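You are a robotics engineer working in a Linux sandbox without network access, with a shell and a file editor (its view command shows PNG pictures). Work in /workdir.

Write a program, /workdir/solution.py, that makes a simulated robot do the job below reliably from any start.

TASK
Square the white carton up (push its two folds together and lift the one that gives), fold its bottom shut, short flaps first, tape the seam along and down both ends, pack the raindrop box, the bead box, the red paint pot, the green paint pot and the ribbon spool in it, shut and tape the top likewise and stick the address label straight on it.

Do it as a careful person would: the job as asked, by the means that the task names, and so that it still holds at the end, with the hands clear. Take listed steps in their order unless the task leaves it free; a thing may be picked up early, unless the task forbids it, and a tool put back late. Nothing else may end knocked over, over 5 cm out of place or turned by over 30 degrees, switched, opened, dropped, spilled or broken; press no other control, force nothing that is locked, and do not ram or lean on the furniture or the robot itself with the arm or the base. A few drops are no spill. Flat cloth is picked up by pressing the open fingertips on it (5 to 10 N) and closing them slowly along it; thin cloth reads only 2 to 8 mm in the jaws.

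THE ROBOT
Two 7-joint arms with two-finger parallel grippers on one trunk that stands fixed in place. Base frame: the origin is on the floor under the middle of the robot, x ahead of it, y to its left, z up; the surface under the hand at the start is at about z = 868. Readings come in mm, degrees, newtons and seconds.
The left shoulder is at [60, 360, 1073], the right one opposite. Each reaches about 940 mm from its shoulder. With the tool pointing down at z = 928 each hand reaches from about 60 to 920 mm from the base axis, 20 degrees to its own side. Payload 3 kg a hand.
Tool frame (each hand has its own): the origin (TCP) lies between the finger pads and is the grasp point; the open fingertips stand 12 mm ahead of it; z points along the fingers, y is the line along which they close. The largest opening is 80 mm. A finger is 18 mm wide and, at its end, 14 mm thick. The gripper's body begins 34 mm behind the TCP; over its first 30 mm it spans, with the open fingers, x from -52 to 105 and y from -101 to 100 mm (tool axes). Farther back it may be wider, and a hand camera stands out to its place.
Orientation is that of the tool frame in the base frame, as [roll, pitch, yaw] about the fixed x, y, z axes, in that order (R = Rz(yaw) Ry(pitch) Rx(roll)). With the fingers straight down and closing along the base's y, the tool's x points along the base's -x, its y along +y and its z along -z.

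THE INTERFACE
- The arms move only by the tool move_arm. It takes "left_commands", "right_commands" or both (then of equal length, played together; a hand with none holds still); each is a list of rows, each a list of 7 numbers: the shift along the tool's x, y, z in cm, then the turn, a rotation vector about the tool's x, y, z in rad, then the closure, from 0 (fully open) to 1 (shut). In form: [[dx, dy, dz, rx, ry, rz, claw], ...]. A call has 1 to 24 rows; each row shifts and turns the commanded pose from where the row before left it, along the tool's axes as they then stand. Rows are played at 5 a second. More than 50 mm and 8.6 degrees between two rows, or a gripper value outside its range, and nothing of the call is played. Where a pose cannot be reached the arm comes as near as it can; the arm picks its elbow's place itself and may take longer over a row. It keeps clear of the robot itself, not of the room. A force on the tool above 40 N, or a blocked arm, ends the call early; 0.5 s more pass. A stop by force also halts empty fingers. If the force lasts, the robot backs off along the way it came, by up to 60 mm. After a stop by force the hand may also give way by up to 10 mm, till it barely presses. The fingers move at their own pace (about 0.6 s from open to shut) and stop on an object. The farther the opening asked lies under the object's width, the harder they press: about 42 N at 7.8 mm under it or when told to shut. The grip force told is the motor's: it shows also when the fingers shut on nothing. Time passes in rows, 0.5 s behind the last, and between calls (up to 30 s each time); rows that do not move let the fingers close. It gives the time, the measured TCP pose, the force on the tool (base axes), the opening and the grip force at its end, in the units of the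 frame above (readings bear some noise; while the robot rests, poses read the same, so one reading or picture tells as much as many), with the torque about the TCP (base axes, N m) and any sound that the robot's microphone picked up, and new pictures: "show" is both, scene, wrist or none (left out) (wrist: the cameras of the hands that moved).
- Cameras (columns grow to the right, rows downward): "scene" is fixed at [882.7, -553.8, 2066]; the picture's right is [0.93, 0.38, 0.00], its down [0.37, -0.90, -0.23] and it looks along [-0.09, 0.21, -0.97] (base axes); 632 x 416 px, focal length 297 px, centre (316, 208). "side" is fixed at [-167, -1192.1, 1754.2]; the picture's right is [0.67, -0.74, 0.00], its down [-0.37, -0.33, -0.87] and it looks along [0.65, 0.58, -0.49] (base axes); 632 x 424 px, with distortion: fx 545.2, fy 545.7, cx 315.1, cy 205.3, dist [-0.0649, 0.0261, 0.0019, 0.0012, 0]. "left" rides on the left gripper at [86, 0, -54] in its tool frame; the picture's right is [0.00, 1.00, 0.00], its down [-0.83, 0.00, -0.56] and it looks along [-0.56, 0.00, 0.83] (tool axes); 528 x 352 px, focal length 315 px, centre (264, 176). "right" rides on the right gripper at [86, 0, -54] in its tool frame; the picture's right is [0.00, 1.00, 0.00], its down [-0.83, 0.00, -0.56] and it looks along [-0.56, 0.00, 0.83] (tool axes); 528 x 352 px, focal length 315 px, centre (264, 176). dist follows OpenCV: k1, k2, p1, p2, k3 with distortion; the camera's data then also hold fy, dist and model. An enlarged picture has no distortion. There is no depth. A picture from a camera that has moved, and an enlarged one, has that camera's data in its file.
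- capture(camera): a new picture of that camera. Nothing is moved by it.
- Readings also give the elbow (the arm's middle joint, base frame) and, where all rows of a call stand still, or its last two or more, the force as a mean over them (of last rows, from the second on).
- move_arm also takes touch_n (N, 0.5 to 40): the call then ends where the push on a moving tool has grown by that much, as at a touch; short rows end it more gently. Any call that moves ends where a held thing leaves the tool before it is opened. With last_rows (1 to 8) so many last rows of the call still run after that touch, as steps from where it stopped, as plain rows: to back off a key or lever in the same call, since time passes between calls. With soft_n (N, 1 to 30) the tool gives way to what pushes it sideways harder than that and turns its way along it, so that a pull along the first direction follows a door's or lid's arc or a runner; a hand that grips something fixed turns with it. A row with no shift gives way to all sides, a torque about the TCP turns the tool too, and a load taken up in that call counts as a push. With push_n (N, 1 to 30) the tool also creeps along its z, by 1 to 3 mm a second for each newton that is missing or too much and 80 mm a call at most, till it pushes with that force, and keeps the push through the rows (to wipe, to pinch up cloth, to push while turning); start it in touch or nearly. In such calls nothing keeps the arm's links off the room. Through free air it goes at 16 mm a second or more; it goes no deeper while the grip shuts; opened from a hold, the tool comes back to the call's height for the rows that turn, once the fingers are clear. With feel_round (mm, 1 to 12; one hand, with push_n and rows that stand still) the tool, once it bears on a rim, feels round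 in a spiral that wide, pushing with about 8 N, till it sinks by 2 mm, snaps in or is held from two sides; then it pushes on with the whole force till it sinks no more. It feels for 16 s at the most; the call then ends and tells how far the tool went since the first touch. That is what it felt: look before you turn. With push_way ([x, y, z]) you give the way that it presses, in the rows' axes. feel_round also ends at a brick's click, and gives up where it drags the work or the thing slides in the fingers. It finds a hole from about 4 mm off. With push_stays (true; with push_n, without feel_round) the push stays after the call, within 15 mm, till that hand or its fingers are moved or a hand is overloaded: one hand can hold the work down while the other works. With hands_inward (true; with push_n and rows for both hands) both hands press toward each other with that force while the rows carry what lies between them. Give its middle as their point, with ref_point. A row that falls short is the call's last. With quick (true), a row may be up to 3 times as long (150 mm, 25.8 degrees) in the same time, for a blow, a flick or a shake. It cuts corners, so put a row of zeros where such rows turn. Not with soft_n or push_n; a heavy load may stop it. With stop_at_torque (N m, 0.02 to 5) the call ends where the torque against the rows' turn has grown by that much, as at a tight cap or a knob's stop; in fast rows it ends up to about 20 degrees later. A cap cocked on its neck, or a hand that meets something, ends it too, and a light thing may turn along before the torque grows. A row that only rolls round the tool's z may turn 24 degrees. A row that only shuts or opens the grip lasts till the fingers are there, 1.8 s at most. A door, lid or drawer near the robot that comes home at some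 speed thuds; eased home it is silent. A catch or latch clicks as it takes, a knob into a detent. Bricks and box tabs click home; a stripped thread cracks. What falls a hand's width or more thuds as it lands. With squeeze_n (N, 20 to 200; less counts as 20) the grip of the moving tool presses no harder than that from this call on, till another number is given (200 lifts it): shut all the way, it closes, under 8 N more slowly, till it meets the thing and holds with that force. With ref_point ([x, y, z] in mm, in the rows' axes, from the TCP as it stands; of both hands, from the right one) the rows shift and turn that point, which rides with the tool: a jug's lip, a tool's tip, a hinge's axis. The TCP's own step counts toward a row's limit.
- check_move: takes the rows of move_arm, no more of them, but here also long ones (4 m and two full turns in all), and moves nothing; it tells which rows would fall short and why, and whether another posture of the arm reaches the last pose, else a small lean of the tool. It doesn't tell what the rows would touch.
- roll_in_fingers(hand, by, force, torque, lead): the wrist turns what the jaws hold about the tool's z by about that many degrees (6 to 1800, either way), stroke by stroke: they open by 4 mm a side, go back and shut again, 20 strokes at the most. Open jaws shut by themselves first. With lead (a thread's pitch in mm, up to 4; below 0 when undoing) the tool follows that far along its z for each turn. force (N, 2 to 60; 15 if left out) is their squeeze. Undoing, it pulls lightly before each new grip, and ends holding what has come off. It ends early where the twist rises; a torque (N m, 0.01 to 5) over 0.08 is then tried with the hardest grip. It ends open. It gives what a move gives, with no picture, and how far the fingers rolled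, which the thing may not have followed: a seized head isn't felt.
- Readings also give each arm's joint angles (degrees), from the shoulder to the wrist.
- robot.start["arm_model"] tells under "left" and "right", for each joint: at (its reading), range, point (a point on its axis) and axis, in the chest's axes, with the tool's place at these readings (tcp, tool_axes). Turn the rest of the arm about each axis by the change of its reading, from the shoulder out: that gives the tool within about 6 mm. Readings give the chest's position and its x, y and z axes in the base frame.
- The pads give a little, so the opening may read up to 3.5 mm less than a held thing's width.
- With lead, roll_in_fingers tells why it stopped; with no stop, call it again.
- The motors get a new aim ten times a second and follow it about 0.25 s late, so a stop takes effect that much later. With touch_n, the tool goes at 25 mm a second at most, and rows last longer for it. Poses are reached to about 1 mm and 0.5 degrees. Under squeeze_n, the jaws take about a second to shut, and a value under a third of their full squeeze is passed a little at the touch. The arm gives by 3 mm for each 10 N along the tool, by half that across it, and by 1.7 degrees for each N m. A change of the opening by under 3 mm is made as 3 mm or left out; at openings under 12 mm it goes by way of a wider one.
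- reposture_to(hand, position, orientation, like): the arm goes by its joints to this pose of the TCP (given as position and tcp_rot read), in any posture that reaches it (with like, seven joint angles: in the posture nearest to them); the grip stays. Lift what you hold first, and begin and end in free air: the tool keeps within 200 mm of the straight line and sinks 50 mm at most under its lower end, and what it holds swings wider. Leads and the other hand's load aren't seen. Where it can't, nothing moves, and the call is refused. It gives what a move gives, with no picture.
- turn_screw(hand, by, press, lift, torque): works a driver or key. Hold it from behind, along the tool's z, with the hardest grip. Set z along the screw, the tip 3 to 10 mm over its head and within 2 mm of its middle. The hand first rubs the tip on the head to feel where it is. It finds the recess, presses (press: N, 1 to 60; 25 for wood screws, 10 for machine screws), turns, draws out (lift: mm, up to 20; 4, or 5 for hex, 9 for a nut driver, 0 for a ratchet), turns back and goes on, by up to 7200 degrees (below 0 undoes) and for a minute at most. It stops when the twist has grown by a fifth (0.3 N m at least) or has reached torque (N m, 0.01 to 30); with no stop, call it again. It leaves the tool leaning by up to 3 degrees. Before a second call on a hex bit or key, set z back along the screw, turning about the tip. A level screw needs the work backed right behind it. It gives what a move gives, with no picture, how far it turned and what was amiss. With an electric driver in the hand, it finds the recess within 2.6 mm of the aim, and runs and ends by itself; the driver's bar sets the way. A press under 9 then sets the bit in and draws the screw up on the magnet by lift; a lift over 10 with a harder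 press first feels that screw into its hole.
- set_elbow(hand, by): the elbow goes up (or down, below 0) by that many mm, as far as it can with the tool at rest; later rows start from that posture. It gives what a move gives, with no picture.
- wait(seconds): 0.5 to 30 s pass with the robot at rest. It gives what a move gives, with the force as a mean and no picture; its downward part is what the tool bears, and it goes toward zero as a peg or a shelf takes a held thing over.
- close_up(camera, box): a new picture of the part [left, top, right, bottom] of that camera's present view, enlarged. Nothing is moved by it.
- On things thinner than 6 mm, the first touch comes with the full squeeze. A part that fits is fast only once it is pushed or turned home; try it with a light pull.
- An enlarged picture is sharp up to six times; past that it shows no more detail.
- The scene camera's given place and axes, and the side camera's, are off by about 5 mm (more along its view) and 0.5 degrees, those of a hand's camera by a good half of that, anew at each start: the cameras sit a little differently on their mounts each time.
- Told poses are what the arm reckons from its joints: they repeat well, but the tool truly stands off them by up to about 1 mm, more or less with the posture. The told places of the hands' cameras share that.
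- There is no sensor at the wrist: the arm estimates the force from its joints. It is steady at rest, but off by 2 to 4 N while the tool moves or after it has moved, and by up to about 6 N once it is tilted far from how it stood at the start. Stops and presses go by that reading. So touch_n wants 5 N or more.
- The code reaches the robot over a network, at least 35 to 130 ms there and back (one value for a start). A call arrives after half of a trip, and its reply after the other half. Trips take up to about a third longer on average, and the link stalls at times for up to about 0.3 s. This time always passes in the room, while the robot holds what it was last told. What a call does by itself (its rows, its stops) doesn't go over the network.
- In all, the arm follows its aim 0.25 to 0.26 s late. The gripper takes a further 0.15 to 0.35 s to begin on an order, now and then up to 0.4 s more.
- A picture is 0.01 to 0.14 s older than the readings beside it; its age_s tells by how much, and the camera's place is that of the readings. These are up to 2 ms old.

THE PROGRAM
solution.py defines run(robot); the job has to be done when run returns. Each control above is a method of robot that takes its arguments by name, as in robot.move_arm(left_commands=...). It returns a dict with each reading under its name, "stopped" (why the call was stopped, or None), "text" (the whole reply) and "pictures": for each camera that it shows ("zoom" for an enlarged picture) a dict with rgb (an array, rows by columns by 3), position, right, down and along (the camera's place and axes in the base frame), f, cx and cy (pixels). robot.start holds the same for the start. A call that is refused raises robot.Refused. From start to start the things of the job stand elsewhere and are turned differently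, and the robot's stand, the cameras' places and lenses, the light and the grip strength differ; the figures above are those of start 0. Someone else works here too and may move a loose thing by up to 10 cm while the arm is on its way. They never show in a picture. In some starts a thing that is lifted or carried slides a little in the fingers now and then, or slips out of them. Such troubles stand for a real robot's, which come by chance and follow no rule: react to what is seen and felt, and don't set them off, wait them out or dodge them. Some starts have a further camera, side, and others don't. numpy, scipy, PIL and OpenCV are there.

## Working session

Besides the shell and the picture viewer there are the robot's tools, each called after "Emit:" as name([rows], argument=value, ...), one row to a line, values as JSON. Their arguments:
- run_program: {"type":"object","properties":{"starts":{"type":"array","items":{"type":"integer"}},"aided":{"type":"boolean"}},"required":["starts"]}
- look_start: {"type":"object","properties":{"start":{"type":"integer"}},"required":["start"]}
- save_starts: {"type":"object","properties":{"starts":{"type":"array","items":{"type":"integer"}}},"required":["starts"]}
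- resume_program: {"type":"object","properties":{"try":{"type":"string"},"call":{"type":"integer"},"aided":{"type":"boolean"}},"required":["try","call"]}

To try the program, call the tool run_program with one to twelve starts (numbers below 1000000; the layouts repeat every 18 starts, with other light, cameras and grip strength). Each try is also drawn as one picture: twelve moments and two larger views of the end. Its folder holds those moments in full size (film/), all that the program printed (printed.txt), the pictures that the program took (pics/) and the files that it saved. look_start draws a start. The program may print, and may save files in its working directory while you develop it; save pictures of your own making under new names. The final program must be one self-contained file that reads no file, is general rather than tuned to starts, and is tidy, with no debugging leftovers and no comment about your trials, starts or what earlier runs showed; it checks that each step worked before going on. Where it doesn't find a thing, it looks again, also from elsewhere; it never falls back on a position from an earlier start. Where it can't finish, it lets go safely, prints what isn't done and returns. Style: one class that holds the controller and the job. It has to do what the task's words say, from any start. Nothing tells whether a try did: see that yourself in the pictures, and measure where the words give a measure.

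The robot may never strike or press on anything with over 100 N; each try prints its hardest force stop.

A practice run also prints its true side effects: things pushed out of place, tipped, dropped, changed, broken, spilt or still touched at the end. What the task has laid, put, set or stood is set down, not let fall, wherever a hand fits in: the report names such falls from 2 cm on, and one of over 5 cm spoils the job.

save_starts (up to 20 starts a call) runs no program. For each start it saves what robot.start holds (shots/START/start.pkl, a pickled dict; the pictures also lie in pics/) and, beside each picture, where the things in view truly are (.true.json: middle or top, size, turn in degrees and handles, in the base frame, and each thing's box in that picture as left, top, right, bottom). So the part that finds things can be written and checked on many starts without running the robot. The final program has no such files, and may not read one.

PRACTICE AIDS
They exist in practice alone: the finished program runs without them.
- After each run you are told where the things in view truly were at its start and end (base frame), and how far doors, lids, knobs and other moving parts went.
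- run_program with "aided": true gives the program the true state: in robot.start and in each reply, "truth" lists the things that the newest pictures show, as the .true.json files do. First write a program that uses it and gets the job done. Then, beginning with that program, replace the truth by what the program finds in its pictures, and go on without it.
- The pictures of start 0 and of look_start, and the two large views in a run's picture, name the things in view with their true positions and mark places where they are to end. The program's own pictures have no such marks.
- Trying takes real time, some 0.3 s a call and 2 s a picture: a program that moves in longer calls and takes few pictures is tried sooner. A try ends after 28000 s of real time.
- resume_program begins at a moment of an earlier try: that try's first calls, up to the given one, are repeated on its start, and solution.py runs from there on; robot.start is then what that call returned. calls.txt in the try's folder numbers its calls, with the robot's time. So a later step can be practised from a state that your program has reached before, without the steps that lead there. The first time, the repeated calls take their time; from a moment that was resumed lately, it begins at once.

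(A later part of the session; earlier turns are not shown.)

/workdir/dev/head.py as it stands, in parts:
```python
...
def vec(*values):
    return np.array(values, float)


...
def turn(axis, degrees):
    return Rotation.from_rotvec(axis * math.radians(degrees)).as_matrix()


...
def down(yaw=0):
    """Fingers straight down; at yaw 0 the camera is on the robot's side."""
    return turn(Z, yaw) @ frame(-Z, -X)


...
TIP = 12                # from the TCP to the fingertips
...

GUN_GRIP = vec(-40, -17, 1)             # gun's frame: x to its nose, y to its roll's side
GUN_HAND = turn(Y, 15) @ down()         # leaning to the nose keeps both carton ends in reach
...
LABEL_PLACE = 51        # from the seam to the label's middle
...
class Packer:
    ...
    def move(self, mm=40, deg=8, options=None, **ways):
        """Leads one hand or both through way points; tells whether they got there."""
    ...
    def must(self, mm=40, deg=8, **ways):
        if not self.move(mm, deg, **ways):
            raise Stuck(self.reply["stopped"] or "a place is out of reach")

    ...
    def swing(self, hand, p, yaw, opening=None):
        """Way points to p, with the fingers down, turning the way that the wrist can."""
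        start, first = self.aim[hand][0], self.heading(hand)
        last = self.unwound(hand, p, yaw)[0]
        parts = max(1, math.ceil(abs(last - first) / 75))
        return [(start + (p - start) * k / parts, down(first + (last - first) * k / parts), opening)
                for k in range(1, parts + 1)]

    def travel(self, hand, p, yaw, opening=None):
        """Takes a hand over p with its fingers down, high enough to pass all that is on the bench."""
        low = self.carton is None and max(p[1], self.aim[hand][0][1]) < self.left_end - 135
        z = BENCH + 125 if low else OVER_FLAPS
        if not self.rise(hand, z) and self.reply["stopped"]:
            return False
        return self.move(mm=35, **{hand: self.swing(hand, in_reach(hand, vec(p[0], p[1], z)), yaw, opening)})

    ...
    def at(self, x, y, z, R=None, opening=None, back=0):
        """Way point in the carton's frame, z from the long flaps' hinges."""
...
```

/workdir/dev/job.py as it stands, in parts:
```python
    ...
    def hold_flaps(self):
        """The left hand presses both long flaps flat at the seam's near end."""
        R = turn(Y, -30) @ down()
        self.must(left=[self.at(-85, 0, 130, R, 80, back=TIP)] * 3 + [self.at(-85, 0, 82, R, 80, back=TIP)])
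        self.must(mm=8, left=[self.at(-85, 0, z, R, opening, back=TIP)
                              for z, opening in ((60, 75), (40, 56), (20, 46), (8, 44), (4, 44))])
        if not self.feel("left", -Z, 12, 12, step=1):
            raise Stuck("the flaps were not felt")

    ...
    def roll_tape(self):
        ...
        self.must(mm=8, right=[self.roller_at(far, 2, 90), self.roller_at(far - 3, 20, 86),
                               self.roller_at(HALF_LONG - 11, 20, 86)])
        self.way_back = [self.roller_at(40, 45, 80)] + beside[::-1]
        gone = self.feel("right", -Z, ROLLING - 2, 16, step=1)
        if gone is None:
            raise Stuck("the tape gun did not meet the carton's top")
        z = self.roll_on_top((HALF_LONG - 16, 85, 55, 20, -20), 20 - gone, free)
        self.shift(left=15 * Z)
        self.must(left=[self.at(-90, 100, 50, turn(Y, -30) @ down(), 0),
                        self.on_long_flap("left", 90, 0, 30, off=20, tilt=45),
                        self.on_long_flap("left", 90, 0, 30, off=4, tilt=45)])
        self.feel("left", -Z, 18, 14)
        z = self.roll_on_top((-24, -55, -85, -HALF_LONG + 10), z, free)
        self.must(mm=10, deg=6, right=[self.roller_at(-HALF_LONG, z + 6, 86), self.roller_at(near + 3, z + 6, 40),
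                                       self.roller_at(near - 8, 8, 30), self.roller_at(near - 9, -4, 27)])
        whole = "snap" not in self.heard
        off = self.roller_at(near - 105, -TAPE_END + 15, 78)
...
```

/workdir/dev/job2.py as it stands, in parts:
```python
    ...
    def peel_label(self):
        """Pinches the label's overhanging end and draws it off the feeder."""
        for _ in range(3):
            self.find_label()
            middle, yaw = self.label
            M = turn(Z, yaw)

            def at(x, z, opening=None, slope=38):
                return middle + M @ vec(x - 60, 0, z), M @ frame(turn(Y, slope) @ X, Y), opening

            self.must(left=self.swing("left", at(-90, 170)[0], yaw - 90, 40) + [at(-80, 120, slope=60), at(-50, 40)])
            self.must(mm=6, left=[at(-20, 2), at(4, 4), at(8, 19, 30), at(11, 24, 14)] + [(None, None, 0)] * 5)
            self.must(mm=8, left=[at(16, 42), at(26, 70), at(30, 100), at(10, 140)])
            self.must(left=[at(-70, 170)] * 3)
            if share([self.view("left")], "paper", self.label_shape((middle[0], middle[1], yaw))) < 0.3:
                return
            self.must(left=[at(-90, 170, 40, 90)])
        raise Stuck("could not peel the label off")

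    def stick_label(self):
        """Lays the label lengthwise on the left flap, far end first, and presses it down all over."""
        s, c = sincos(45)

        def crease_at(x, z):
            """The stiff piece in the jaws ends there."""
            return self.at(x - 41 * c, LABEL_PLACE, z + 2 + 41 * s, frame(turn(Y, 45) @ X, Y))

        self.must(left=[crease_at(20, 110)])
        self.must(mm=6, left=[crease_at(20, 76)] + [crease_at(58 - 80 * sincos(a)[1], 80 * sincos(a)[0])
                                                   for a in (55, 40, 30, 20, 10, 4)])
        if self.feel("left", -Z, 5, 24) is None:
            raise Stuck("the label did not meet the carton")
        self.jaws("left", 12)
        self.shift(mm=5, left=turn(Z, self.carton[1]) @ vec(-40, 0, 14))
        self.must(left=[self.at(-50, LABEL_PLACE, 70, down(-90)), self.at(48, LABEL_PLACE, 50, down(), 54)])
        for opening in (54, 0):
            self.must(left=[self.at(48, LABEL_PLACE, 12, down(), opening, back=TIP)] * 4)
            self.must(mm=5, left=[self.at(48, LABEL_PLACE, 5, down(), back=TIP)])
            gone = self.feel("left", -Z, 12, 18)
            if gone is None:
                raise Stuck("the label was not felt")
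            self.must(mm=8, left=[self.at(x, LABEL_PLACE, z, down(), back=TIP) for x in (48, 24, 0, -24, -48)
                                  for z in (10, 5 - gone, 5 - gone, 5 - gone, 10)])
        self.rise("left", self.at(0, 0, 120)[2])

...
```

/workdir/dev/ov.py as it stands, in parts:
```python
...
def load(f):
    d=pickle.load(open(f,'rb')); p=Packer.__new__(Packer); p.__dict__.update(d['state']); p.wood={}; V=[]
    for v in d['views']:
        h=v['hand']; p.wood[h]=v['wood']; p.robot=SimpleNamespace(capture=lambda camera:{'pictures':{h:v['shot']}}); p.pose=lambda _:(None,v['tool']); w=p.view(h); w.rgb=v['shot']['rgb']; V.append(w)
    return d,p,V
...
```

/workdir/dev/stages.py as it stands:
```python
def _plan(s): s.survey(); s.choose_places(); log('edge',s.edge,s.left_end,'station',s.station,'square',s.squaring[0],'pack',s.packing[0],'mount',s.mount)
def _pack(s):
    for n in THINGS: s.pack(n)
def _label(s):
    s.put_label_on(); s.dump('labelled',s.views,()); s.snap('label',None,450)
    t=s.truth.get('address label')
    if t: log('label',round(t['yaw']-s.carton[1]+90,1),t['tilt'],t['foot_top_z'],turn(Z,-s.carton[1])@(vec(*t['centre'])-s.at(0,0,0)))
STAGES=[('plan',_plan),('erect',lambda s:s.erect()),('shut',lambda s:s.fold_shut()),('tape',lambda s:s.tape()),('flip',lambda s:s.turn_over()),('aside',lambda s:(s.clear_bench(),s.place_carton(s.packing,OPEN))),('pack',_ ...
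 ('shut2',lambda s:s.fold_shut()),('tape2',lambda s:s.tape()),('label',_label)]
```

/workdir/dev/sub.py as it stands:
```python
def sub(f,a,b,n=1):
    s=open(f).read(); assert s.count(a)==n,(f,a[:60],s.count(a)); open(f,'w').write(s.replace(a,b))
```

```bash
cd /workdir/dev; ls ../runs | tail -20; cat T S G; grep -n "roll_tape\|hold_flaps\|STUCK\|NOTE" ../runs/073*28*/log.txt | cut -c1-260 | tail -60
```

```text
070_start17
071_start19
071_start20
071_start21
071_start22
071_start23
071_start24
072_start19
072_start20
072_start21
072_start22
072_start23
072_start24
073_start23
073_start25
073_start27
073_start28
073_start29
073_start30
074_start28
#!/usr/bin/env python3
# brief of the last N runs (or of named ones): only large SEE errors, stops, results
import sys,glob,re,os
runs=sorted(glob.glob('/workdir/runs/*')); a=sys.argv[1:]
runs=runs[-int(a[0]):] if len(a[0])<3 else [r for r in runs if os.path.basename(r)[:3] in a]
for r in runs:
    print('##',os.path.basename(r)); stage=''; seen=set()
    for l in open(r+'/log.txt'):
        l=re.sub(r' +',' ',l.rstrip().replace('np.float64','').replace('array','')).replace('[ ','[').split('|')[0]
        if l.startswith('=='): stage=l.split()[1]; continue
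        if l.startswith('SEE'):
            m=re.search(r'\d \[([-\d. ]+)\]',l)
            if m:
                e=[abs(float(x)) for x in m.group(1).split()]
                if max(e[:2])<(12 if stage=='plan' else 6) and e[2]<(8 if stage=='plan' else 2.5): continue
            elif 'no truth' in l and 'gun' in l: continue
        elif not re.search('STOP|SHORT|STUCK|^whole False|^label|^NOTE',l) or 'search.look' in l and 'stretched' in l: continue
        key=re.sub(r'[-\d. ]+','',l)[:45]
        if key in seen and not l.startswith('SEE carton'): continue
        seen.add(key); print(stage,l[:150])
#!/bin/bash
# summary of runs: S [run] [pattern]
r=$(ls -d /workdir/runs/${1}* | tail -1); echo $r; sed 's/ \+/ /g;s/\[ /[/g;s/np.float64//g;s/array//g' $r/log.txt | grep -E "${2:-^SEE|STOP|SHORT|STUCK|^whole|^taken|^label|^edge}" | cut -d'|' -f1 | cut -c1-170
#!/usr/bin/env python3
# condensed log of a run: G [run] [from-stage] [to-stage]; repeated callers are folded to their last line
import sys,glob,re
a=sys.argv[1:]+[None]*3
run=sorted(glob.glob('/workdir/runs/*'))[-1] if a[0] in(None,'-') else glob.glob(f'/workdir/runs/{a[0]}'+('' if '_' in a[0] else '*'))[0]
on=a[1] is None; L=[]
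for l in open(run+'/log.txt'):
    l=re.sub(r' +',' ',l.rstrip()).replace('[ ','[')
    if l.startswith('== '):
        if l.split()[1]==a[1]: on=True
        if l.split()[1]==a[2]: on=False
    if on: L.append(l)
prev=None
for i,l in enumerate(L):
    w=l.split(); nxt=L[i+1].split() if i+1<len(L) else []
    if len(w)>1 and len(nxt)>1 and w[1]==nxt[1] and re.search('feel|squeeze|lower_pinched|park',w[1]) and not re.search('STOP|SHORT|heard',l): continue
    if '|' in l:
        h,t=l.split('|',1); l=h+('|'+t if t!=prev else ''); prev=t
    print(l[:200])
672:1080 hold_flaps.feel L[ 483 -205  979] F[2 2 9] w45 | C[549 -85 915] y11 t90 lb90 fb90 bb90 lw88 rb90 lt90 ft89 bt89 rt89
673:1081 hold_flaps.feel L[ 483 -205  978] F[2 1 8] w45 | C[549 -85 915] y11 t90 lb90 fb90 bb90 lw88 rb90 lt90 ft90 bt90 rt89
674:1081 hold_flaps.feel L[ 483 -205  978] F[ 2  1 10] w45 | C[549 -85 915] y11 t90 lb90 fb90 bb90 lw88 rb90 lt90 ft90 bt90 rt89
675:1082 hold_flaps.feel L[ 483 -205  978] F[ 2  2 12] w45 | C[549 -85 915] y11 t90 lb90 fb90 bb90 lw88 rb90 lt90 ft90 bt90 rt89
676:1083 hold_flaps.feel L[ 483 -205  977] F[ 0  4 14] w45 | C[549 -85 915] y11 t90 lb90 fb90 bb90 lw88 rb90 lt90 ft90 bt90 rt89
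677:1084 hold_flaps.feel L[ 483 -205  977] F[ 1  3 14] w45 | C[549 -85 915] y11 t90 lb90 fb90 bb90 lw88 rb90 lt90 ft90 bt90 rt89
678:1084 hold_flaps.feel L[ 483 -205  977] F[ 1  3 16] w45 | C[549 -85 915] y11 t90 lb90 fb90 bb90 lw88 rb90 lt90 ft90 bt90 rt89
679:1085 hold_flaps.feel L[ 483 -205  977] F[ 1  4 17] w45 | C[549 -85 915] y11 t90 lb90 fb90 bb90 lw88 rb90 lt90 ft90 bt90 rt89
680:1086 hold_flaps.feel L[ 483 -205  977] F[ 1  4 19] w45 | C[549 -85 915] y11 t90 lb90 fb90 bb90 lw88 rb90 lt90 ft90 bt90 rt89
681:1087 hold_flaps.feel L[ 483 -205  977] F[ 1  5 21] w45 | C[549 -85 915] y11 t90 lb90 fb90 bb90 lw88 rb90 lt90 ft90 bt90 rt89
693:1111 tape.hold_flaps L[ 478 -202 1058] F[1 0 2] w80 | C[549 -85 915] y11 t90 lb90 fb90 bb90 lw88 rb90 lt89 ft53 bt53 rt89
694:1114 tape.hold_flaps L[ 478 -203  982] F[ 2 -1  8] w46 | C[549 -85 915] y10 t90 lb90 fb90 bb90 lw88 rb90 lt90 ft87 bt87 rt89
695:1115 hold_flaps.feel L[ 478 -203  981] F[ 5 -3  8] w46 | C[549 -85 915] y10 t90 lb90 fb90 bb90 lw88 rb90 lt90 ft88 bt88 rt89
696:1116 hold_flaps.feel L[ 478 -203  980] F[2 0 8] w46 | C[549 -85 915] y10 t90 lb90 fb90 bb90 lw88 rb90 lt90 ft88 bt88 rt89
697:1116 hold_flaps.feel L[ 478 -203  979] F[2 0 7] w46 | C[549 -85 915] y10 t90 lb90 fb90 bb90 lw88 rb90 lt90 ft89 bt89 rt89
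698:1117 hold_flaps.feel L[ 478 -203  978] F[2 0 8] w46 | C[549 -85 915] y10 t90 lb90 fb90 bb90 lw88 rb90 lt90 ft90 bt90 rt89
699:1118 hold_flaps.feel L[ 478 -203  978] F[2 1 9] w46 | C[549 -85 915] y10 t90 lb90 fb90 bb90 lw88 rb90 lt90 ft90 bt90 rt89
700:1119 hold_flaps.feel L[ 478 -203  978] F[ 2  1 11] w46 | C[549 -85 915] y10 t90 lb90 fb90 bb90 lw88 rb90 lt90 ft90 bt90 rt89
701:1119 hold_flaps.feel L[ 478 -203  977] F[ 2  2 12] w46 | C[549 -85 915] y10 t90 lb90 fb90 bb90 lw88 rb90 lt90 ft90 bt90 rt89
702:1120 hold_flaps.feel L[ 478 -203  977] F[ 2  2 15] w46 | C[549 -85 915] y10 t90 lb90 fb90 bb90 lw88 rb90 lt90 ft90 bt90 rt89
703:1121 hold_flaps.feel L[ 478 -203  977] F[ 2  3 17] w46 | C[549 -85 915] y10 t90 lb90 fb90 bb90 lw88 rb90 lt90 ft90 bt90 rt89
704:1122 hold_flaps.feel L[ 478 -203  977] F[ 1  3 19] w46 | C[549 -85 915] y10 t90 lb90 fb90 bb90 lw88 rb90 lt90 ft90 bt90 rt89
705:1122 hold_flaps.feel L[ 478 -203  977] F[ 1  4 21] w46 | C[549 -85 915] y10 t90 lb90 fb90 bb90 lw88 rb90 lt90 ft90 bt90 rt89
712:1136 attempt.roll_tape R[ 442 -490 1033] F[-2  1 -1] w22 | C[549 -85 915] y11 t90 lb90 fb90 bb90 lw88 rb90 lt90 ft90 bt90 rt89
713:1141 attempt.roll_tape R[ 680 -163 1171] F[-1  0 -2] w22 | C[549 -85 915] y11 t90 lb90 fb90 bb90 lw88 rb90 lt90 ft90 bt90 rt89
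714:1143 attempt.roll_tape R[ 734 -155 1087] F[-1  0 -2] w22 STOP stopped in row 7 (left hand): the force on the tool passed its limit at 40 N (th | C[548 -84 915] y11 t90 lb90 fb90 bb90 lw88 rb90 lt90 ft90 bt90 rt89
715:NOTE setback stopped in row 7 (left hand): the force on the tool passed its limit at 40 N (the readings are from after the stop) (hand on the other arm); the commanded pose is now the measured one
744:1196 tape.hold_flaps L[ 478 -200 1056] F[1 1 2] w80 | C[548 -85 915] y11 t90 lb90 fb90 bb90 lw88 rb90 lt89 ft53 bt53 rt89
745:1199 tape.hold_flaps L[ 478 -202  981] F[2 0 6] w45 | C[548 -85 915] y11 t90 lb90 fb90 bb90 lw88 rb90 lt90 ft88 bt88 rt89
746:1200 hold_flaps.feel L[ 478 -202  979] F[ 3 -1  7] w46 | C[548 -85 915] y11 t90 lb90 fb90 bb90 lw88 rb90 lt90 ft89 bt89 rt89
747:1200 hold_flaps.feel L[ 478 -202  979] F[2 0 7] w46 | C[548 -85 915] y11 t90 lb90 fb90 bb90 lw88 rb90 lt90 ft89 bt89 rt89
748:1201 hold_flaps.feel L[ 478 -202  978] F[2 0 8] w46 | C[548 -85 915] y11 t90 lb90 fb90 bb90 lw88 rb90 lt90 ft90 bt90 rt89
749:1202 hold_flaps.feel L[ 478 -202  978] F[ 1  0 11] w46 | C[548 -85 915] y11 t90 lb90 fb90 bb90 lw88 rb90 lt90 ft90 bt90 rt89
750:1203 hold_flaps.feel L[ 478 -202  977] F[ 1  1 13] w45 | C[548 -85 915] y11 t90 lb90 fb90 bb90 lw88 rb90 lt90 ft90 bt90 rt89
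751:1204 hold_flaps.feel L[ 478 -202  977] F[ 1  1 13] w45 | C[548 -85 915] y11 t90 lb90 fb90 bb90 lw88 rb90 lt90 ft90 bt90 rt89
752:1204 hold_flaps.feel L[ 478 -202  977] F[ 1  2 15] w46 | C[548 -85 915] y11 t90 lb90 fb90 bb90 lw88 rb90 lt90 ft90 bt90 rt89
753:1205 hold_flaps.feel L[ 478 -202  977] F[ 0  2 17] w46 | C[548 -85 915] y11 t90 lb90 fb90 bb90 lw88 rb90 lt90 ft90 bt90 rt89
754:1206 hold_flaps.feel L[ 478 -202  977] F[ 0  2 19] w46 | C[548 -85 915] y11 t90 lb90 fb90 bb90 lw88 rb90 lt90 ft90 bt90 rt89
761:1220 attempt.roll_tape R[ 442 -489 1034] F[-2  0 -2] w22 | C[548 -85 915] y11 t90 lb90 fb90 bb90 lw88 rb90 lt90 ft90 bt90 rt89
762:1224 attempt.roll_tape R[ 680 -160 1171] F[-2 -1 -4] w22 | C[548 -85 915] y11 t90 lb90 fb90 bb90 lw88 rb90 lt90 ft90 bt90 rt89
763:1227 attempt.roll_tape R[ 721 -154 1088] F[-1 -1 -3] w22 STOP stopped in row 7 (left hand): the force on the tool passed its limit at 40 N (th | C[548 -85 915] y11 t90 lb90 fb90 bb90 lw88 rb90 lt90 ft90 bt90 rt89
764:NOTE setback stopped in row 7 (left hand): the force on the tool passed its limit at 40 N (the readings are from after the stop) (hand on the other arm); the commanded pose is now the measured one
794:1287 tape.hold_flaps L[ 483 -203 1058] F[2 0 1] w80 | C[548 -85 915] y11 t90 lb90 fb90 bb90 lw88 rb90 lt89 ft53 bt53 rt89
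795:1290 tape.hold_flaps L[ 484 -204  982] F[3 0 6] w45 | C[548 -85 915] y11 t90 lb90 fb90 bb90 lw88 rb90 lt90 ft87 bt87 rt89
796:1291 hold_flaps.feel L[ 484 -204  982] F[3 0 7] w45 | C[548 -85 915] y11 t90 lb90 fb90 bb90 lw88 rb90 lt90 ft87 bt87 rt89
797:1292 hold_flaps.feel L[ 484 -204  980] F[2 1 6] w45 | C[548 -85 915] y11 t90 lb90 fb90 bb90 lw88 rb90 lt90 ft88 bt88 rt89
798:1292 hold_flaps.feel L[ 484 -204  980] F[1 1 7] w45 | C[548 -85 915] y11 t90 lb90 fb90 bb90 lw88 rb90 lt90 ft89 bt88 rt89
799:1293 hold_flaps.feel L[ 483 -204  979] F[ 2 -3  8] w46 | C[548 -85 915] y11 t90 lb90 fb90 bb90 lw88 rb90 lt90 ft89 bt89 rt89
800:1294 hold_flaps.feel L[ 484 -204  978] F[2 0 8] w46 | C[548 -85 915] y11 t90 lb90 fb90 bb90 lw88 rb90 lt90 ft90 bt90 rt89
801:1295 hold_flaps.feel L[ 484 -204  978] F[ 2  1 11] w46 | C[548 -85 915] y11 t90 lb90 fb90 bb90 lw88 rb90 lt90 ft90 bt90 rt89
802:1295 hold_flaps.feel L[ 483 -204  977] F[ 2  1 13] w46 | C[548 -85 915] y11 t90 lb90 fb90 bb90 lw88 rb90 lt90 ft90 bt90 rt89
803:1296 hold_flaps.feel L[ 483 -204  977] F[ 2  1 13] w46 | C[548 -85 915] y11 t90 lb90 fb90 bb90 lw88 rb90 lt90 ft90 bt90 rt89
804:1297 hold_flaps.feel L[ 483 -204  977] F[ 2  2 15] w46 | C[548 -85 915] y11 t90 lb90 fb90 bb90 lw88 rb90 lt90 ft90 bt90 rt89
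805:1298 hold_flaps.feel L[ 483 -204  977] F[ 2  2 17] w46 | C[548 -85 915] y11 t90 lb90 fb90 bb90 lw88 rb90 lt90 ft90 bt90 rt89
806:1298 hold_flaps.feel L[ 483 -204  977] F[ 2  2 19] w46 | C[548 -85 915] y11 t90 lb90 fb90 bb90 lw88 rb90 lt90 ft90 bt90 rt89
813:1313 attempt.roll_tape R[ 442 -486 1033] F[-1 -1 -4] w22 | C[548 -85 915] y11 t90 lb90 fb90 bb90 lw88 rb90 lt90 ft90 bt90 rt89
814:1318 attempt.roll_tape R[ 680 -158 1171] F[-3  0 -2] w22 | C[548 -85 915] y11 t90 lb90 fb90 bb90 lw88 rb90 lt90 ft90 bt90 rt89
815:1320 attempt.roll_tape R[ 723 -149 1088] F[-1  0 -2] w22 STOP stopped in row 7 (right hand): the arm was blocked (upper arm on the other arm); | C[548 -84 915] y11 t90 lb90 fb90 bb90 lw88 rb90 lt90 ft90 bt90 rt89
816:NOTE setback stopped in row 7 (right hand): the arm was blocked (upper arm on the other arm); the commanded pose is now the measured one
844:STUCK tape2 could not tape the seam
```

```bash
cd /workdir/dev; ls ../runs/073_start28 | head -80; ls ../runs/074_start28; cat ../runs/074_start28/log.txt | cut -c1-230 | head -60; cat sheet.py
```

```text
a0613_taped.png
a1143_setback.png
a1227_setback.png
a1320_setback.png
a1370_stuck.png
calls.txt
film
film.png
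log.txt
pics
printed.txt
solution.py
state_aside.pkl
state_erect.pkl
state_flip.pkl
state_pack.pkl
state_plan.pkl
state_shut.pkl
state_shut2.pkl
state_tape.pkl
state_tape2.pkl
v001_flat.pkl
v002_gun.pkl
v003_label.pkl
v004_raindropbox.pkl
v005_beadbox.pkl
v006_redpaintpot.pkl
v007_greenpaintpot.pkl
v008_ribbonspool.pkl
v009_greenpaintpot.pkl
v010_beadbox.pkl
v011_redpaintpot.pkl
v012_redpaintpot.pkl
v013_redpaintpot.pkl
v014_ribbonspool.pkl
v015_ribbonspool.pkl
v016_ribbonspool.pkl
v017_raindropbox.pkl
v018_raindropbox.pkl
v019_raindropbox.pkl
v020_flat.pkl
v021_flat.pkl
v022_stayed.pkl
v023_carton.pkl
v024_carton.pkl
v025_carton.pkl
v026_gun.pkl
v027_gun.pkl
v028_stayed.pkl
v029_carton.pkl
v030_tape.pkl
v031_raindropbox.pkl
v032_ribbonspool.pkl
v033_greenpaintpot.pkl
v034_beadbox.pkl
v035_redpaintpot.pkl
v036_carton.pkl
v037_carton.pkl
v038_raindropbox.pkl
v039_packed.pkl
v040_beadbox.pkl
v041_packed.pkl
v042_redpaintpot.pkl
v043_packed.pkl
v044_greenpaintpot.pkl
v045_packed.pkl
v046_ribbonspool.pkl
v047_packed.pkl
v048_carton.pkl
v049_carton.pkl
v050_carton.pkl
v051_gun.pkl
v052_gun.pkl
v053_stayed.pkl
v054_carton.pkl
v055_carton.pkl
v056_gun.pkl
v057_gun.pkl
v058_stayed.pkl
v059_carton.pkl
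calls.txt
film
film.png
log.txt
pics
printed.txt
solution.py
state_end.pkl
state_exp.pkl
state_plan.pkl
v001_flat.pkl
v002_gun.pkl
v003_label.pkl
v004_raindropbox.pkl
v005_beadbox.pkl
v006_redpaintpot.pkl
v007_greenpaintpot.pkl
v008_ribbonspool.pkl
== plan t=0.0
1 park.rise L[ 578  166 1160] F[ 1  0 -2] w80 |
4 survey.park L[ 379  480 1230] F[ 1 -1  0] w80 R[ 380 -480 1230] F[0 1 0] w80 |
7 survey.look L[ 389   60 1250] F[2 0 1] w80 R[ 389 -480 1250] F[0 1 0] w80 |
8 survey.look L[ 388   60 1268] F[2 1 0] w80 R[ 388 -480 1268] F[ 0 -1  0] w80 | C[ 648 -262  870] y-92 t0
10 survey.look L[ 447  149 1268] F[2 0 1] w80 R[ 447 -390 1268] F[ 1 -1  1] w80 | C[ 648 -262  870] y-92 t0
SEE flat 6 [ 0.3 -1.   0.1] (array([ 648.3, -262.4]), -1.9)
SEE gun 6 no truth KeyError('red tape gun') (array([ 619.8, -651.7]), 8.5)
SEE label 6 [ 0.9 -0.4  0.1] (array([753.9,  77.6]), 28.1)
SEE raindrop box 6 [ 2.2  0.4 -1.3] (array([711.2, -87.6]), -96.3)
SEE bead box 6 [ 0.8 -0.6 -0.5] (array([573.8, 105.4]), 26.5)
SEE red paint pot 6 [-1.7 -0.8  0. ] (array([562.3,  -9.8]), 0.0)
SEE green paint pot 6 [-2.8 -2.1 -0. ] (array([479.2, 124.9]), 0.0)
SEE ribbon spool 6 [-0.3 -2.1  0. ] (array([480.7, -63.1]), 0.0)
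edge 422.0 321.0 station (array([ 574., -190.,  868.]), 10.6) square [ 522.  -178.3  868. ] pack [ 534. -170.  868.] mount {'left': array([-2.3, -2. ,  0.9]), 'right': array([ 0.7, -3.7, -4.9])}
== exp t=10.5
== variant plain
15 _exp.park L[ 379  480 1230] F[1 1 0] w80 q[  0 -40 -14 131  -8  88 -10] e[ -85  380 1365] R[ 380 -481 1230] F[-1 -1  1] w80 q[ -4 -39 -11 130  -7  88 -12] e[ -80 -367 1368] | C[ 648 -262  870] y-92 t0
18 _exp.look R[ 556 -661 1125] F[0 0 0] w80 q[ -5   6 -26 102   0  74 -40] e[ 164 -406 1379] | C[ 648 -262  870] y-92 t0
19 _exp R[ 583 -675  968] F[-2  0 -1] w52 q[ -6  25 -25 100   1  68 -39] e[ 258 -418 1326] | C[ 648 -262  870] y-92 t0
24 _exp R[ 443 -490 1094] F[0 0 1] w52 q[-14  19 -25 105  37 133 -14] e[ 222 -436 1346] | C[ 648 -262  870] y-92 t0
26 _exp R[ 499 -452 1093] F[-4 -1  2] w0 q[-13  22 -26 115  67 133 -10] e[ 233 -440 1338] | C[ 648 -262  870] y-92 t0
28 _exp R[ 623 -327 1171] F[-1  0  2] w0 q[ -5  23 -16 103  88 125  29] e[ 256 -403 1331] | C[ 648 -262  870] y-92 t0
30 _exp R[ 686 -170 1170] F[-1  0  1] w0 q[  4  33  -9  89  96 116  42] e[ 301 -356 1294] | C[ 648 -262  870] y-92 t0
31 _exp R[ 706 -167 1146] F[-1  0  1] w0 q[  3  37  -8  86  98 114  47] e[ 316 -356 1276] | C[ 648 -262  870] y-92 t0
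32 _exp R[ 724 -163 1089] F[-1 -2  3] w0 q[  3  44  -7  81  98 113  50] e[ 340 -356 1241] | C[ 648 -262  870] y-92 t0
33 _exp R[ 743 -159 1086] F[-2  0  2] w0 q[  2  47  -6  77  99 111  58] e[ 347 -356 1229] | C[ 648 -262  870] y-92 t0
34 _exp R[ 734 -161 1145] F[-1  0  3] w0 q[  3  40  -8  81 100 111  61] e[ 327 -355 1262] | C[ 648 -262  870] y-92 t0
35 _exp R[ 691 -169 1157] F[0 0 2] w0 q[  3  32  -8  92  98 113  54] e[ 298 -357 1297] | C[ 648 -262  870] y-92 t0
37 _exp R[ 573 -191 1158] F[0 1 1] w0 q[  2  14  -9 119  90 115  45] e[ 216 -367 1360] | C[ 648 -262  870] y-92 t0
42 _exp R[ 539 -558 1105] F[-2  1 -1] w0 q[-12  28 -28  81  35 126 -26] e[ 261 -445 1316] | C[ 648 -262  870] y-92 t0
46 _exp R[ 584 -675 1118] F[ 0  1 -1] w0 q[ -2  20 -30  86   0  87 -41] e[ 233 -410 1346] | C[ 648 -262  870] y-92 t0
== variant left
47 park.rise R[ 584 -675 1160] F[ 0  2 -2] w0 q[ -3  20 -30  80   0  93 -42] e[ 232 -412 1345] | C[ 648 -262  870] y-92 t0
50 _exp.park R[ 383 -481 1230] F[-1  0 -1] w0 q[  4 -40 -16 130 -10  88  -8] e[ -83 -394 1365] | C[ 648 -262  870] y-92 t0
52 _exp.park R[ 380 -480 1230] F[1 1 0] w0 q[-12 -38  -5 131  -3  87 -16] e[ -73 -337 1370] | C[ 648 -262  870] y-92 t0
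57 _exp L[ 485 -207  974] F[1 0 2] w44 q[ 26  35  39  93 -59  61 102] e[ 247  207 1293] | C[ 648 -262  870] y-92 t0
60 _exp.look R[ 557 -661 1125] F[2 0 2] w80 q[-14   5 -16 102   0  74 -39] e[ 162 -411 1379] | C[ 648 -262  870] y-92 t0
61 _exp R[ 583 -674  968] F[-1  1 -2] w52 q[-13  24 -16 100  -2  68 -37] e[ 250 -431 1329] | C[ 648 -262  870] y-92 t0
66 _exp R[ 442 -490 1094] F[-2  0  1] w52 q[-21  18 -17 106  36 132 -13] e[ 213 -445 1349] | C[ 648 -262  870] y-92 t0
68 _exp R[ 498 -451 1092] F[-2 -2  1] w0 q[-22  20 -16 115  65 131  -9] e[ 223 -454 1340] | C[ 648 -262  870] y-92 t0
70 _exp R[ 622 -327 1170] F[-1 -1  1] w0 q[-13  22  -7 103  86 122  29] e[ 250 -417 1333] | C[ 648 -262  870] y-92 t0
72 _exp R[ 687 -170 1172] F[-1  0  1] w0 q[ -4  32   1  89  92 112  42] e[ 299 -376 1295] | C[ 648 -262  870] y-92 t0
73 _exp R[ 705 -166 1147] F[ 0 -1  1] w0 q[ -4  36   1  86  93 111  47] e[ 315 -375 1276] | C[ 648 -262  870] y-92 t0
74 _exp R[ 725 -163 1089] F[0 0 2] w0 q[ -2  44   0  81  94 110  50] e[ 339 -371 1242] | C[ 648 -262  870] y-92 t0
76 _exp R[ 742 -160 1087] F[-4  0  1] w0 q[ -6  47   7  77  91 105  57] e[ 346 -384 1229] | C[ 648 -262  870] y-92 t0
77 _exp R[ 733 -161 1146] F[ 0 -2  2] w0 q[ -8  40   8  81  92 105  61] e[ 325 -385 1262] | C[ 648 -262  870] y-92 t0
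78 _exp R[ 690 -169 1158] F[0 0 2] w0 q[ -9  32   8  92  91 107  54] e[ 296 -388 1297] | C[ 648 -262  870] y-92 t0
80 _exp R[ 573 -191 1158] F[-2 -1  2] w0 q[-13  14   7 119  88 111  45] e[ 214 -386 1360] | C[ 648 -262  870] y-92 t0
85 _exp R[ 539 -557 1105] F[0 0 0] w0 q[-28  25  -6  82  29 122 -21] e[ 240 -470 1322] | C[ 648 -262  870] y-92 t0
88 _exp R[ 584 -674 1118] F[1 1 0] w0 q[-20  18  -8  86  -6  88 -37] e[ 219 -434 1348] | C[ 648 -262  870] y-92 t0
== variant up
90 park.rise L[ 484 -206 1162] F[1 0 1] w44 q[ 24  27  46  80 -50  77  88] e[ 213  223 1327] | C[ 648 -262  870] y-92 t0
91 park.rise R[ 584 -674 1160] F[0 1 0] w0 q[-20  18  -8  79  -6  94 -37] e[ 221 -435 1347] | C[ 648 -262  870] y-92 t0
95 _exp.park L[ 378  481 1229] F[2 0 1] w44 q[ -1 -40 -13 131  -8  88 -11] e[ -85  377 1365] R[ 381 -480 1230] F[-1  0  1] w0 q[-15 -38  -3 131  -2  87 -18] e[ -70 -331 1371] | C[ 648 -262  870] y-92 t0
100 _exp L[ 485 -207  976] F[ 2 -1  3] w44 q[ 24  36  42  93 -62  62 103] e[ 254  210 1289] | C[ 648 -262  870] y-92 t0
102 _exp.look R[ 558 -661 1124] F[ 0  1 -1] w80 q[-16   6 -14 102  -1  74 -39] e[ 163 -412 1378] | C[ 648 -262  870] y-92 t0
104 _exp R[ 585 -674  969] F[-1  1  1] w52 q[-15  24 -14 100  -3  68 -36] e[ 249 -435 1329] | C[ 648 -262  870] y-92 t0
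109 _exp R[ 443 -490 1094] F[ 0 -1  0] w52 q[-22  18 -15 105  36 132 -13] e[ 214 -448 1347] | C[ 648 -262  870] y-92 t0
111 _exp R[ 500 -451 1093] F[ 0 -1  1] w0 q[-24  20 -14 115  65 130  -8] e[ 222 -456 1340] | C[ 648 -262  870] y-92 t0
import sys,glob
from PIL import Image, ImageDraw
run=sorted(glob.glob('/workdir/runs/*'))[-1] if sys.argv[1]=='-' else glob.glob(f'/workdir/runs/{sys.argv[1]}*')[0]
cols=int(sys.argv[2]); names=[]
for a in sys.argv[3:]: names+=sorted(glob.glob(f'{run}/{a}.png'))
w,h=(632,421) if cols<=3 else (474,316)
W=Image.new('RGB',(w*cols,h*((len(names)+cols-1)//cols)))
for i,n in enumerate(names):
    im=Image.open(n).convert('RGB'); 
    if im.size[0]>w: im=im.resize((w,int(im.size[1]*w/im.size[0])),Image.LANCZOS)
    ImageDraw.Draw(im).text((4,4),n.split('/')[-1],fill=(255,255,0)); W.paste(im,(w*(i%cols),h*(i//cols)))
if names: W.save('/workdir/pics/s.png'); print(run,W.size)
```

```bash
cd /workdir/dev; python3 sheet.py 073_start28 2 'a*'; python3 - <<'E'
import pickle
st=pickle.load(open('/workdir/shots/8/start.pkl','rb'))
import pprint; pprint.pprint(st['arm_model']['left'])
E
```

```text
/workdir/runs/073_start28 (1264, 1263)
{'at': [21.6, -8.03, 5.25, 115.91, 0.77, 72.01, 26.57],
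 'axis': [[0.0, 0.0, -1.0],
          [0.3681, 0.9298, 0.0],
          [0.1299, -0.0514, -0.9902],
          [0.4508, 0.8925, 0.0128],
          [-0.8511, 0.4255, 0.3074],
          [0.4472, 0.8944, 0.0],
          [-0.0013, 0.0006, 1.0]],
 'point': [[60.0, 360.0, 0.0],
           [60.0, 360.0, 0.0],
           [18.9, 376.3, 312.9],
           [91.8, 339.3, 324.4],
           [440.8, 163.6, 284.8],
           [440.8, 163.6, 284.8],
           [519.7, 124.1, 178.0]],
 'range': [[-164.0, 164.0],
           [-99.0, 99.0],
           [-164.0, 164.0],
           [6.0, 174.0],
           [-164.0, 164.0],
           [-33.0, 179.0],
           [-209.0, 119.0]],
 'slides': [False, False, False, False, False, False, False],
 'tcp': [519.8, 124.1, 78.0],
 'tool_axes': [[-1.0, -0.0001, -0.0013],
               [-0.0001, 1.0, -0.0006],
               [0.0013, -0.0006, -1.0]]}
```

View /workdir/pics/s.png

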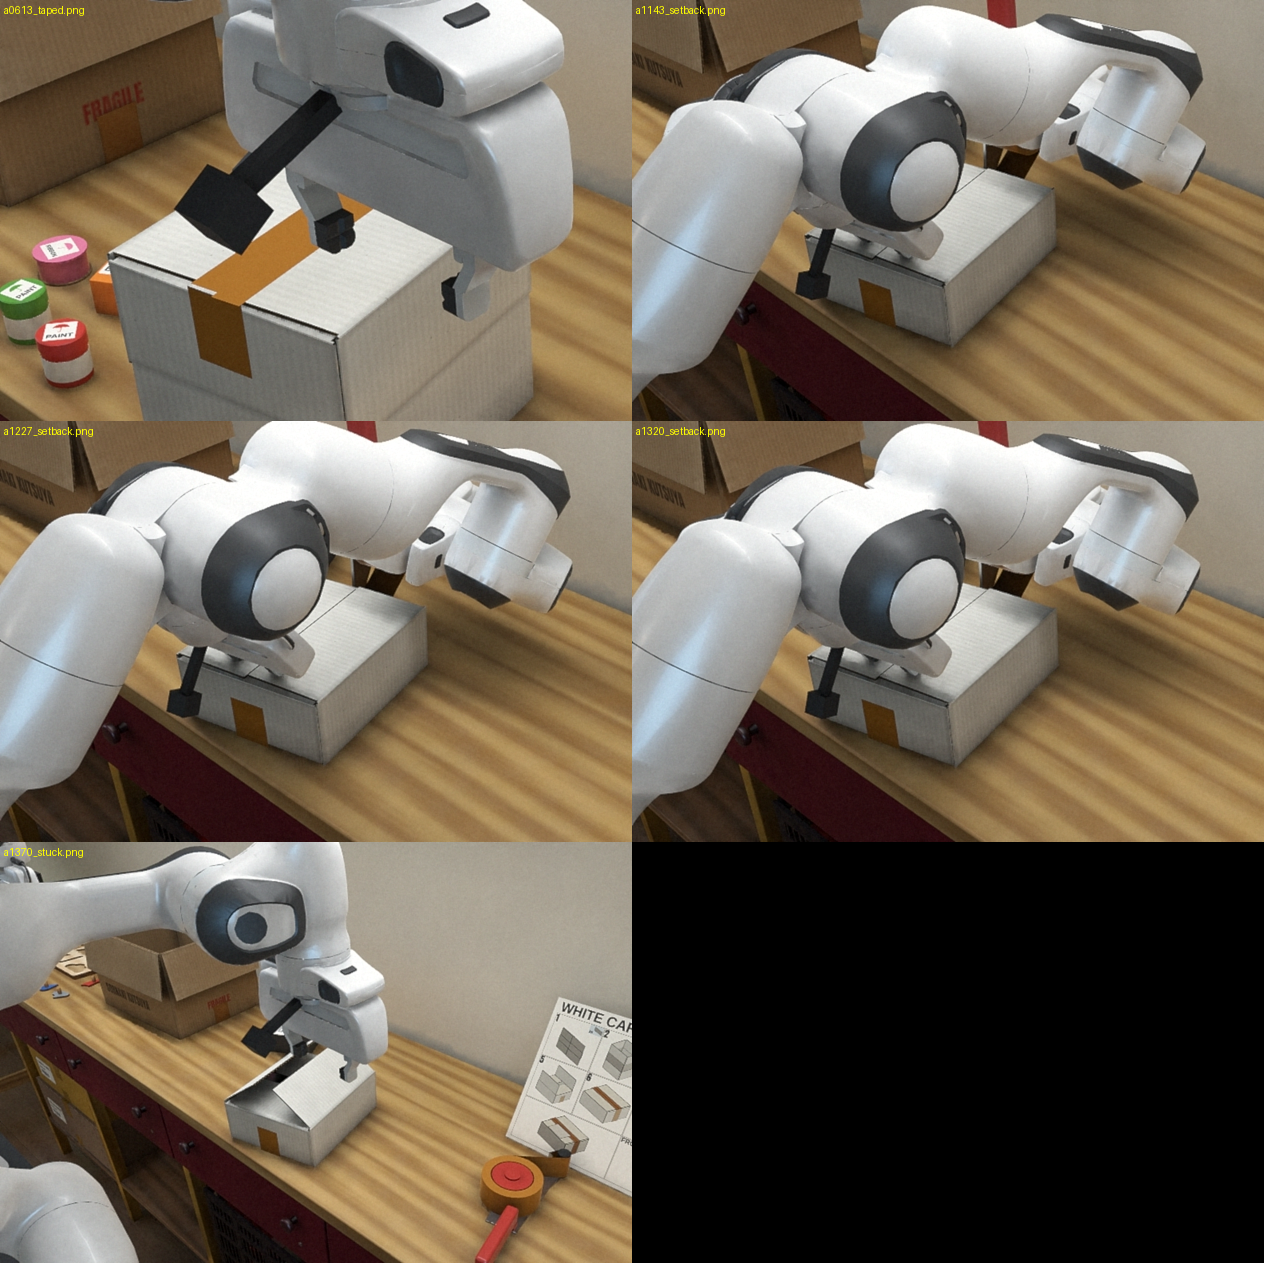

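```bash
cd /workdir/dev; cat w3.py; cat sub.py; ./G 073_start27 label | tail -20; ./G 073_start29 label | tail -30;  ./G 073_start30 label | tail -40
```

```text
from ov import *
import json
EDGES=[510,425,432,435,385,372,375,488,385,470,437,452,520,490,385,485,430,430]
LEFT=[378,321,324,320,273,324,424,420,270,374,300,420,340,474,320,400,320,474]
def setup(k):
    T={}
    for f in glob.glob(f'/workdir/shots/{k}/pics/*.true.json'): T.update({x['name']:x for x in json.load(open(f))['things']})
    p=Packer.__new__(Packer); p.edge=EDGES[k]; p.left_end=LEFT[k]; g=lambda n,o:(vec(*T[n]['centre']),wrap(T[n]['yaw']+o))
    p.label=g('address label',90); p.flat=g('white carton',90); p.gun=vec(p.edge+190,p.flat[0][1]-450,897),0; p.carton=None
    p.things={n:(g(n,90)[0]*vec(1,1,0)+BENCH*Z,g(n,90)[1]) for n in THINGS}; p.choose_places(); return p
if __name__=='__main__':
  for k in range(18):
    try: p=setup(k)
    except KeyError as e: print(k,e); continue
    p.carton=p.station[0]+vec(0,-4,0),p.station[1]+2; p.top=94; L=[]; p.drag=lambda h,a,y,b,*_:L.append(b-a); p.find_carton=lambda:0; p.clear_feeder()
    print(k,p.station[0][:2],p.label[0][:2],p.label[1],p.gun[0][:2],L)
def sub(f,a,b,n=1):
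    s=open(f).read(); assert s.count(a)==n,(f,a[:60],s.count(a)); open(f,'w').write(s.replace(a,b))
== label t=1192.5
1198 drag.travel L[590 -165 1117] F[0 2 0] w79 | C[580 -78 915] y9 t90 bb90 rb90 fb90 lb90 lw88 bt90 lt90 ft90 rt90
1200 drag.descend L[601 -176 1046] F[-1 1 0] w79 
1203 drag.descend L[600 -177 985] F[-2 2 0] w79 
1215 drag.feel L[601 -177 975] F[-1 2 9] w79 
1216 clear_feeder.drag L[593 -195 975] F[0 6 8] w80 | C[571 -95 915] y9 t90 bb90 rb90 fb90 lb90 lw88 bt90 lt90 ft90 rt90
1218 drag.rise L[586 -191 1077] F[-1 1 -1] w79 
1220 park.rise L[564 -169 1163] F[-4 1 -2] w79 
1223 search.park L[378 480 1230] F[-1 1 -1] w79 
1227 search.look L[436 -15 1275] F[-2 1 0] w79 R[436 -378 1271] F[0 0 1] w80 
1230 search.park L[378 480 1230] F[-2 1 0] w79 R[382 -480 1230] F[-1 1 1] w80 
SEE carton 2 [2.1 2.1 0.5] (array([589. , -193.3]), 9.5)
SKEW 1.5 [] C[571 -95 915] y9 t90 bb90 rb90 fb90 lb90 lw88 bt90 lt90 ft90 rt90
1234 search.look L[753 32 1170] F[-1 1 0] w79 
SEE label 1 [-1.6 1.6 0.3] (array([869.4, -27.4]), 2.3)
1236 put_label_on.peel_label L[725 -25 1120] F[-2 2 0] w40 SHORT (row 8: the arm is stretched; short by 8.0 mm and 6.0 degrees) 
STUCK label a place is out of reach
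== label t=1190.1
1195 search.look L[684 141 1166] F[-1 0 3] w80 | C[596 -30 915] y10 t90 lb90 fb90 lw88 bb90 rb90 lt90 ft90 bt90 rt90
SEE label 1 [-0.5 -0.1 0.3] (array([807.5, 99.9]), 0.3)
1199 put_label_on.peel_label L[696 100 982] F[0 -1 2] w40 
1204 put_label_on.peel_label L[758 101 969] F[0 1 8] w0 
1208 put_label_on.peel_label L[756 100 1082] F[0 -1 2] w0 
1210 put_label_on.peel_label L[677 100 1112] F[-1 -1 2] w0 
1211 put_label_on.stick_label L[594 -81 1102] F[0 -1 3] w0 
1217 put_label_on.stick_label L[553 -89 998] F[-2 0 3] w0 | C[596 -30 915] y9 t90 lb90 fb90 lw88 bb90 rb90 lt90 ft90 bt90 rt90
1220 stick_label.feel L[552 -89 995] F[-3 -1 9] w0 | C[596 -31 915] y10 t90 lb90 fb90 lw88 bb90 rb90 lt90 ft90 bt90 rt90
1222 stick_label.jaws L[552 -89 995] F[-1 -1 4] w12 
1224 put_label_on.stick_label L[514 -96 1005] F[0 0 3] w12 
1229 put_label_on.stick_label L[651 -71 1010] F[-1 1 5] w54 
1230 put_label_on.stick_label L[651 -72 984] F[0 1 4] w54 
1231 put_label_on.stick_label L[651 -71 977] F[-1 1 4] w54 
1236 stick_label.feel L[651 -72 976] F[-4 4 18] w54 
1241 put_label_on.stick_label L[604 -80 976] F[0 1 4] w54 STOP stopped in row 23 (left hand): the force on the tool passed its limit at 40 N (t 
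STUCK label stopped in row 23 (left hand): the force on the tool passed its limit at 40 N (the readings are from after the stop); the commanded pose is now the measured one
1353 drag.feel L[643 -107 975] F[-1 2 10] w80 
1354 clear_feeder.drag L[625 -165 975] F[0 6 12] w80 | C[609 -66 915] y6 t90 lb90 fb90 bb90 lw88 rb90 lt90 ft90 bt90 rt90
1356 drag.rise L[617 -162 1073] F[0 0 1] w80 
1358 park.rise L[588 -136 1159] F[0 0 1] w80 
1361 search.park L[380 479 1230] F[2 0 2] w80 
1365 search.look L[469 13 1271] F[1 0 1] w80 R[467 -351 1274] F[-1 0 -1] w80 
1368 search.park L[380 481 1230] F[1 0 2] w80 R[379 -481 1232] F[0 2 0] w80 
SEE carton 2 [3.3 0.7 0.5] (array([622.9, -166.5]), 6.5)
SKEW 1.9 [] C[609 -66 915] y6 t90 lb90 fb90 bb90 lw88 rb90 lt90 ft90 bt90 rt90
1372 search.look L[750 99 1168] F[1 -2 1] w80 
SEE label 1 [0.2 -0.2 0. ] (array([870.2, 47.8]), 11.0)
1375 put_label_on.peel_label L[764 30 983] F[4 -1 0] w40 
1381 put_label_on.peel_label L[824 41 968] F[5 -2 3] w0 
1385 put_label_on.peel_label L[823 40 1083] F[4 -1 0] w0 
1386 put_label_on.peel_label L[745 26 1114] F[4 -1 1] w0 
1388 put_label_on.stick_label L[610 -116 1103] F[3 -1 2] w0 
1393 put_label_on.stick_label L[569 -120 998] F[3 -2 2] w0 | C[610 -66 915] y6 t90 lb90 fb90 bb90 lw88 rb90 lt90 ft90 bt90 rt90
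1399 stick_label.feel L[569 -120 991] F[2 -1 8] w0 | C[610 -67 915] y6 t90 lb90 fb90 bb90 lw88 rb90 lt90 ft90 bt90 rt90
1401 stick_label.jaws L[569 -120 991] F[3 -1 1] w12 
1403 put_label_on.stick_label L[531 -125 1001] F[4 -1 1] w12 
1408 put_label_on.stick_label L[668 -108 1011] F[0 0 0] w54 
1409 put_label_on.stick_label L[668 -108 985] F[1 0 1] w54 
1410 put_label_on.stick_label L[668 -108 977] F[1 0 2] w54 
1415 stick_label.feel L[668 -108 976] F[-1 2 15] w54 
1420 put_label_on.stick_label L[620 -114 976] F[-1 2 15] w54 
1425 put_label_on.stick_label L[573 -120 982] F[1 1 -1] w54 
1427 put_label_on.stick_label L[668 -108 985] F[0 -1 1] w0 
1428 put_label_on.stick_label L[668 -108 978] F[1 -1 1] w0 
1433 stick_label.feel L[668 -108 975] F[-2 2 13] w0 
1438 put_label_on.stick_label L[620 -114 976] F[-3 2 16] w0 
1443 put_label_on.stick_label L[573 -119 982] F[1 -1 1] w0 
1445 stick_label.rise L[573 -120 1080] F[-1 -1 2] w0 
1446 park.rise L[573 -119 1158] F[1 -1 1] w0 
1451 search.park L[380 480 1230] F[1 0 1] w0 q[-13 -39 -5 131 -3 87 -17] 
1454 search.look L[471 16 1272] F[0 -1 1] w80 R[469 -349 1274] F[0 1 0] w80 
1458 search.park L[379 480 1231] F[0 1 1] w80 R[379 -481 1232] F[0 2 0] w80 
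SEE carton 2 [3.1 0.9 0.4] (array([623.8, -167.3]), 6.4)
SKEW 2.1 [] C[610 -67 915] y6 t90 lb90 fb90 bb90 lw88 rb90 lt90 ft90 bt90 rt90
label 0.6 0 [963.0, 963.0] [0.9 50.5 1.2]
== end t=1458.0
```

```bash
cd /workdir/dev; rm -rf bak; mkdir bak; cp head.py job.py job2.py see.py aid.py stages.py bak/; python3 - <<'E'
from sub import sub
sub('job.py','''        """The left hand presses both long flaps flat at the seam's near end."""
        R = turn(Y, -30) @ down()
        self.must(left=[self.at(-85, 0, 130, R, 80, back=TIP)] * 3 + [self.at(-85, 0, 82, R, 80, back=TIP)])
        self.must(mm=8, left=[self.at(-85, 0, z, R, opening, back=TIP)
                              for z, opening in ((60, 75), (40, 56), (20, 46), (8, 44), (4, 44))])
''','''        """The left hand presses both long flaps flat at the seam's near end, leaning away from the right arm."""
        self.must(left=[self.at(-82, 0, 130, HOLDING, 80, back=TIP)] * 3 + [self.at(-82, 0, 82, HOLDING, back=TIP)])
        self.must(mm=8, left=[self.at(-82, 0, z, HOLDING, opening, back=TIP)
                              for z, opening in ((60, 80), (40, 66), (20, 55), (8, 52), (4, 52))])
''')
sub('job.py','self.at(-90, 100, 50, turn(Y, -30) @ down(), 0)','self.at(-90, 100, 50, HOLDING, 0)')
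sub('head.py','''GUN_GRIP = vec(-40''','''HOLDING = turn(Z, -30) @ turn(Y, -30) @ down()     # the left hand on the long flaps

GUN_GRIP = vec(-40''')
sub('head.py','''middle

HOLDING''','''middle
HOLDING''')
sub('job2.py','''            self.must(left=self.swing("left", at(-90, 170)[0], yaw - 90, 40) + [at(-80, 120, slope=60), at(-50, 40)])
''','''            self.travel("left", at(-90, 170)[0], yaw - 90, 40)
            self.must(left=[at(-80, 120, slope=60), at(-50, 40)])
''')
sub('job2.py','''            self.must(left=[at(-90, 170, 40, 90)])
''','''            self.must(left=[at(-90, 170, 40, slope=60)])
''')
sub('job2.py','''            self.must(mm=8, left=[self.at(x, LABEL_PLACE, z, down(), back=TIP) for x in (48, 24, 0, -24, -48)
                                  for z in (10, 5 - gone, 5 - gone, 5 - gone, 10)])
''','''            for x in (48, 24, 0, -24, -48):
                self.move(mm=10, left=[self.at(x, LABEL_PLACE, 5 - gone + z, down(), back=TIP)
                                       for z in (14, 8, 6, 4, 2, 0, 0, 0, 14)])
''')
E
python3 b.py Dev label
```

```text
(no output)
```

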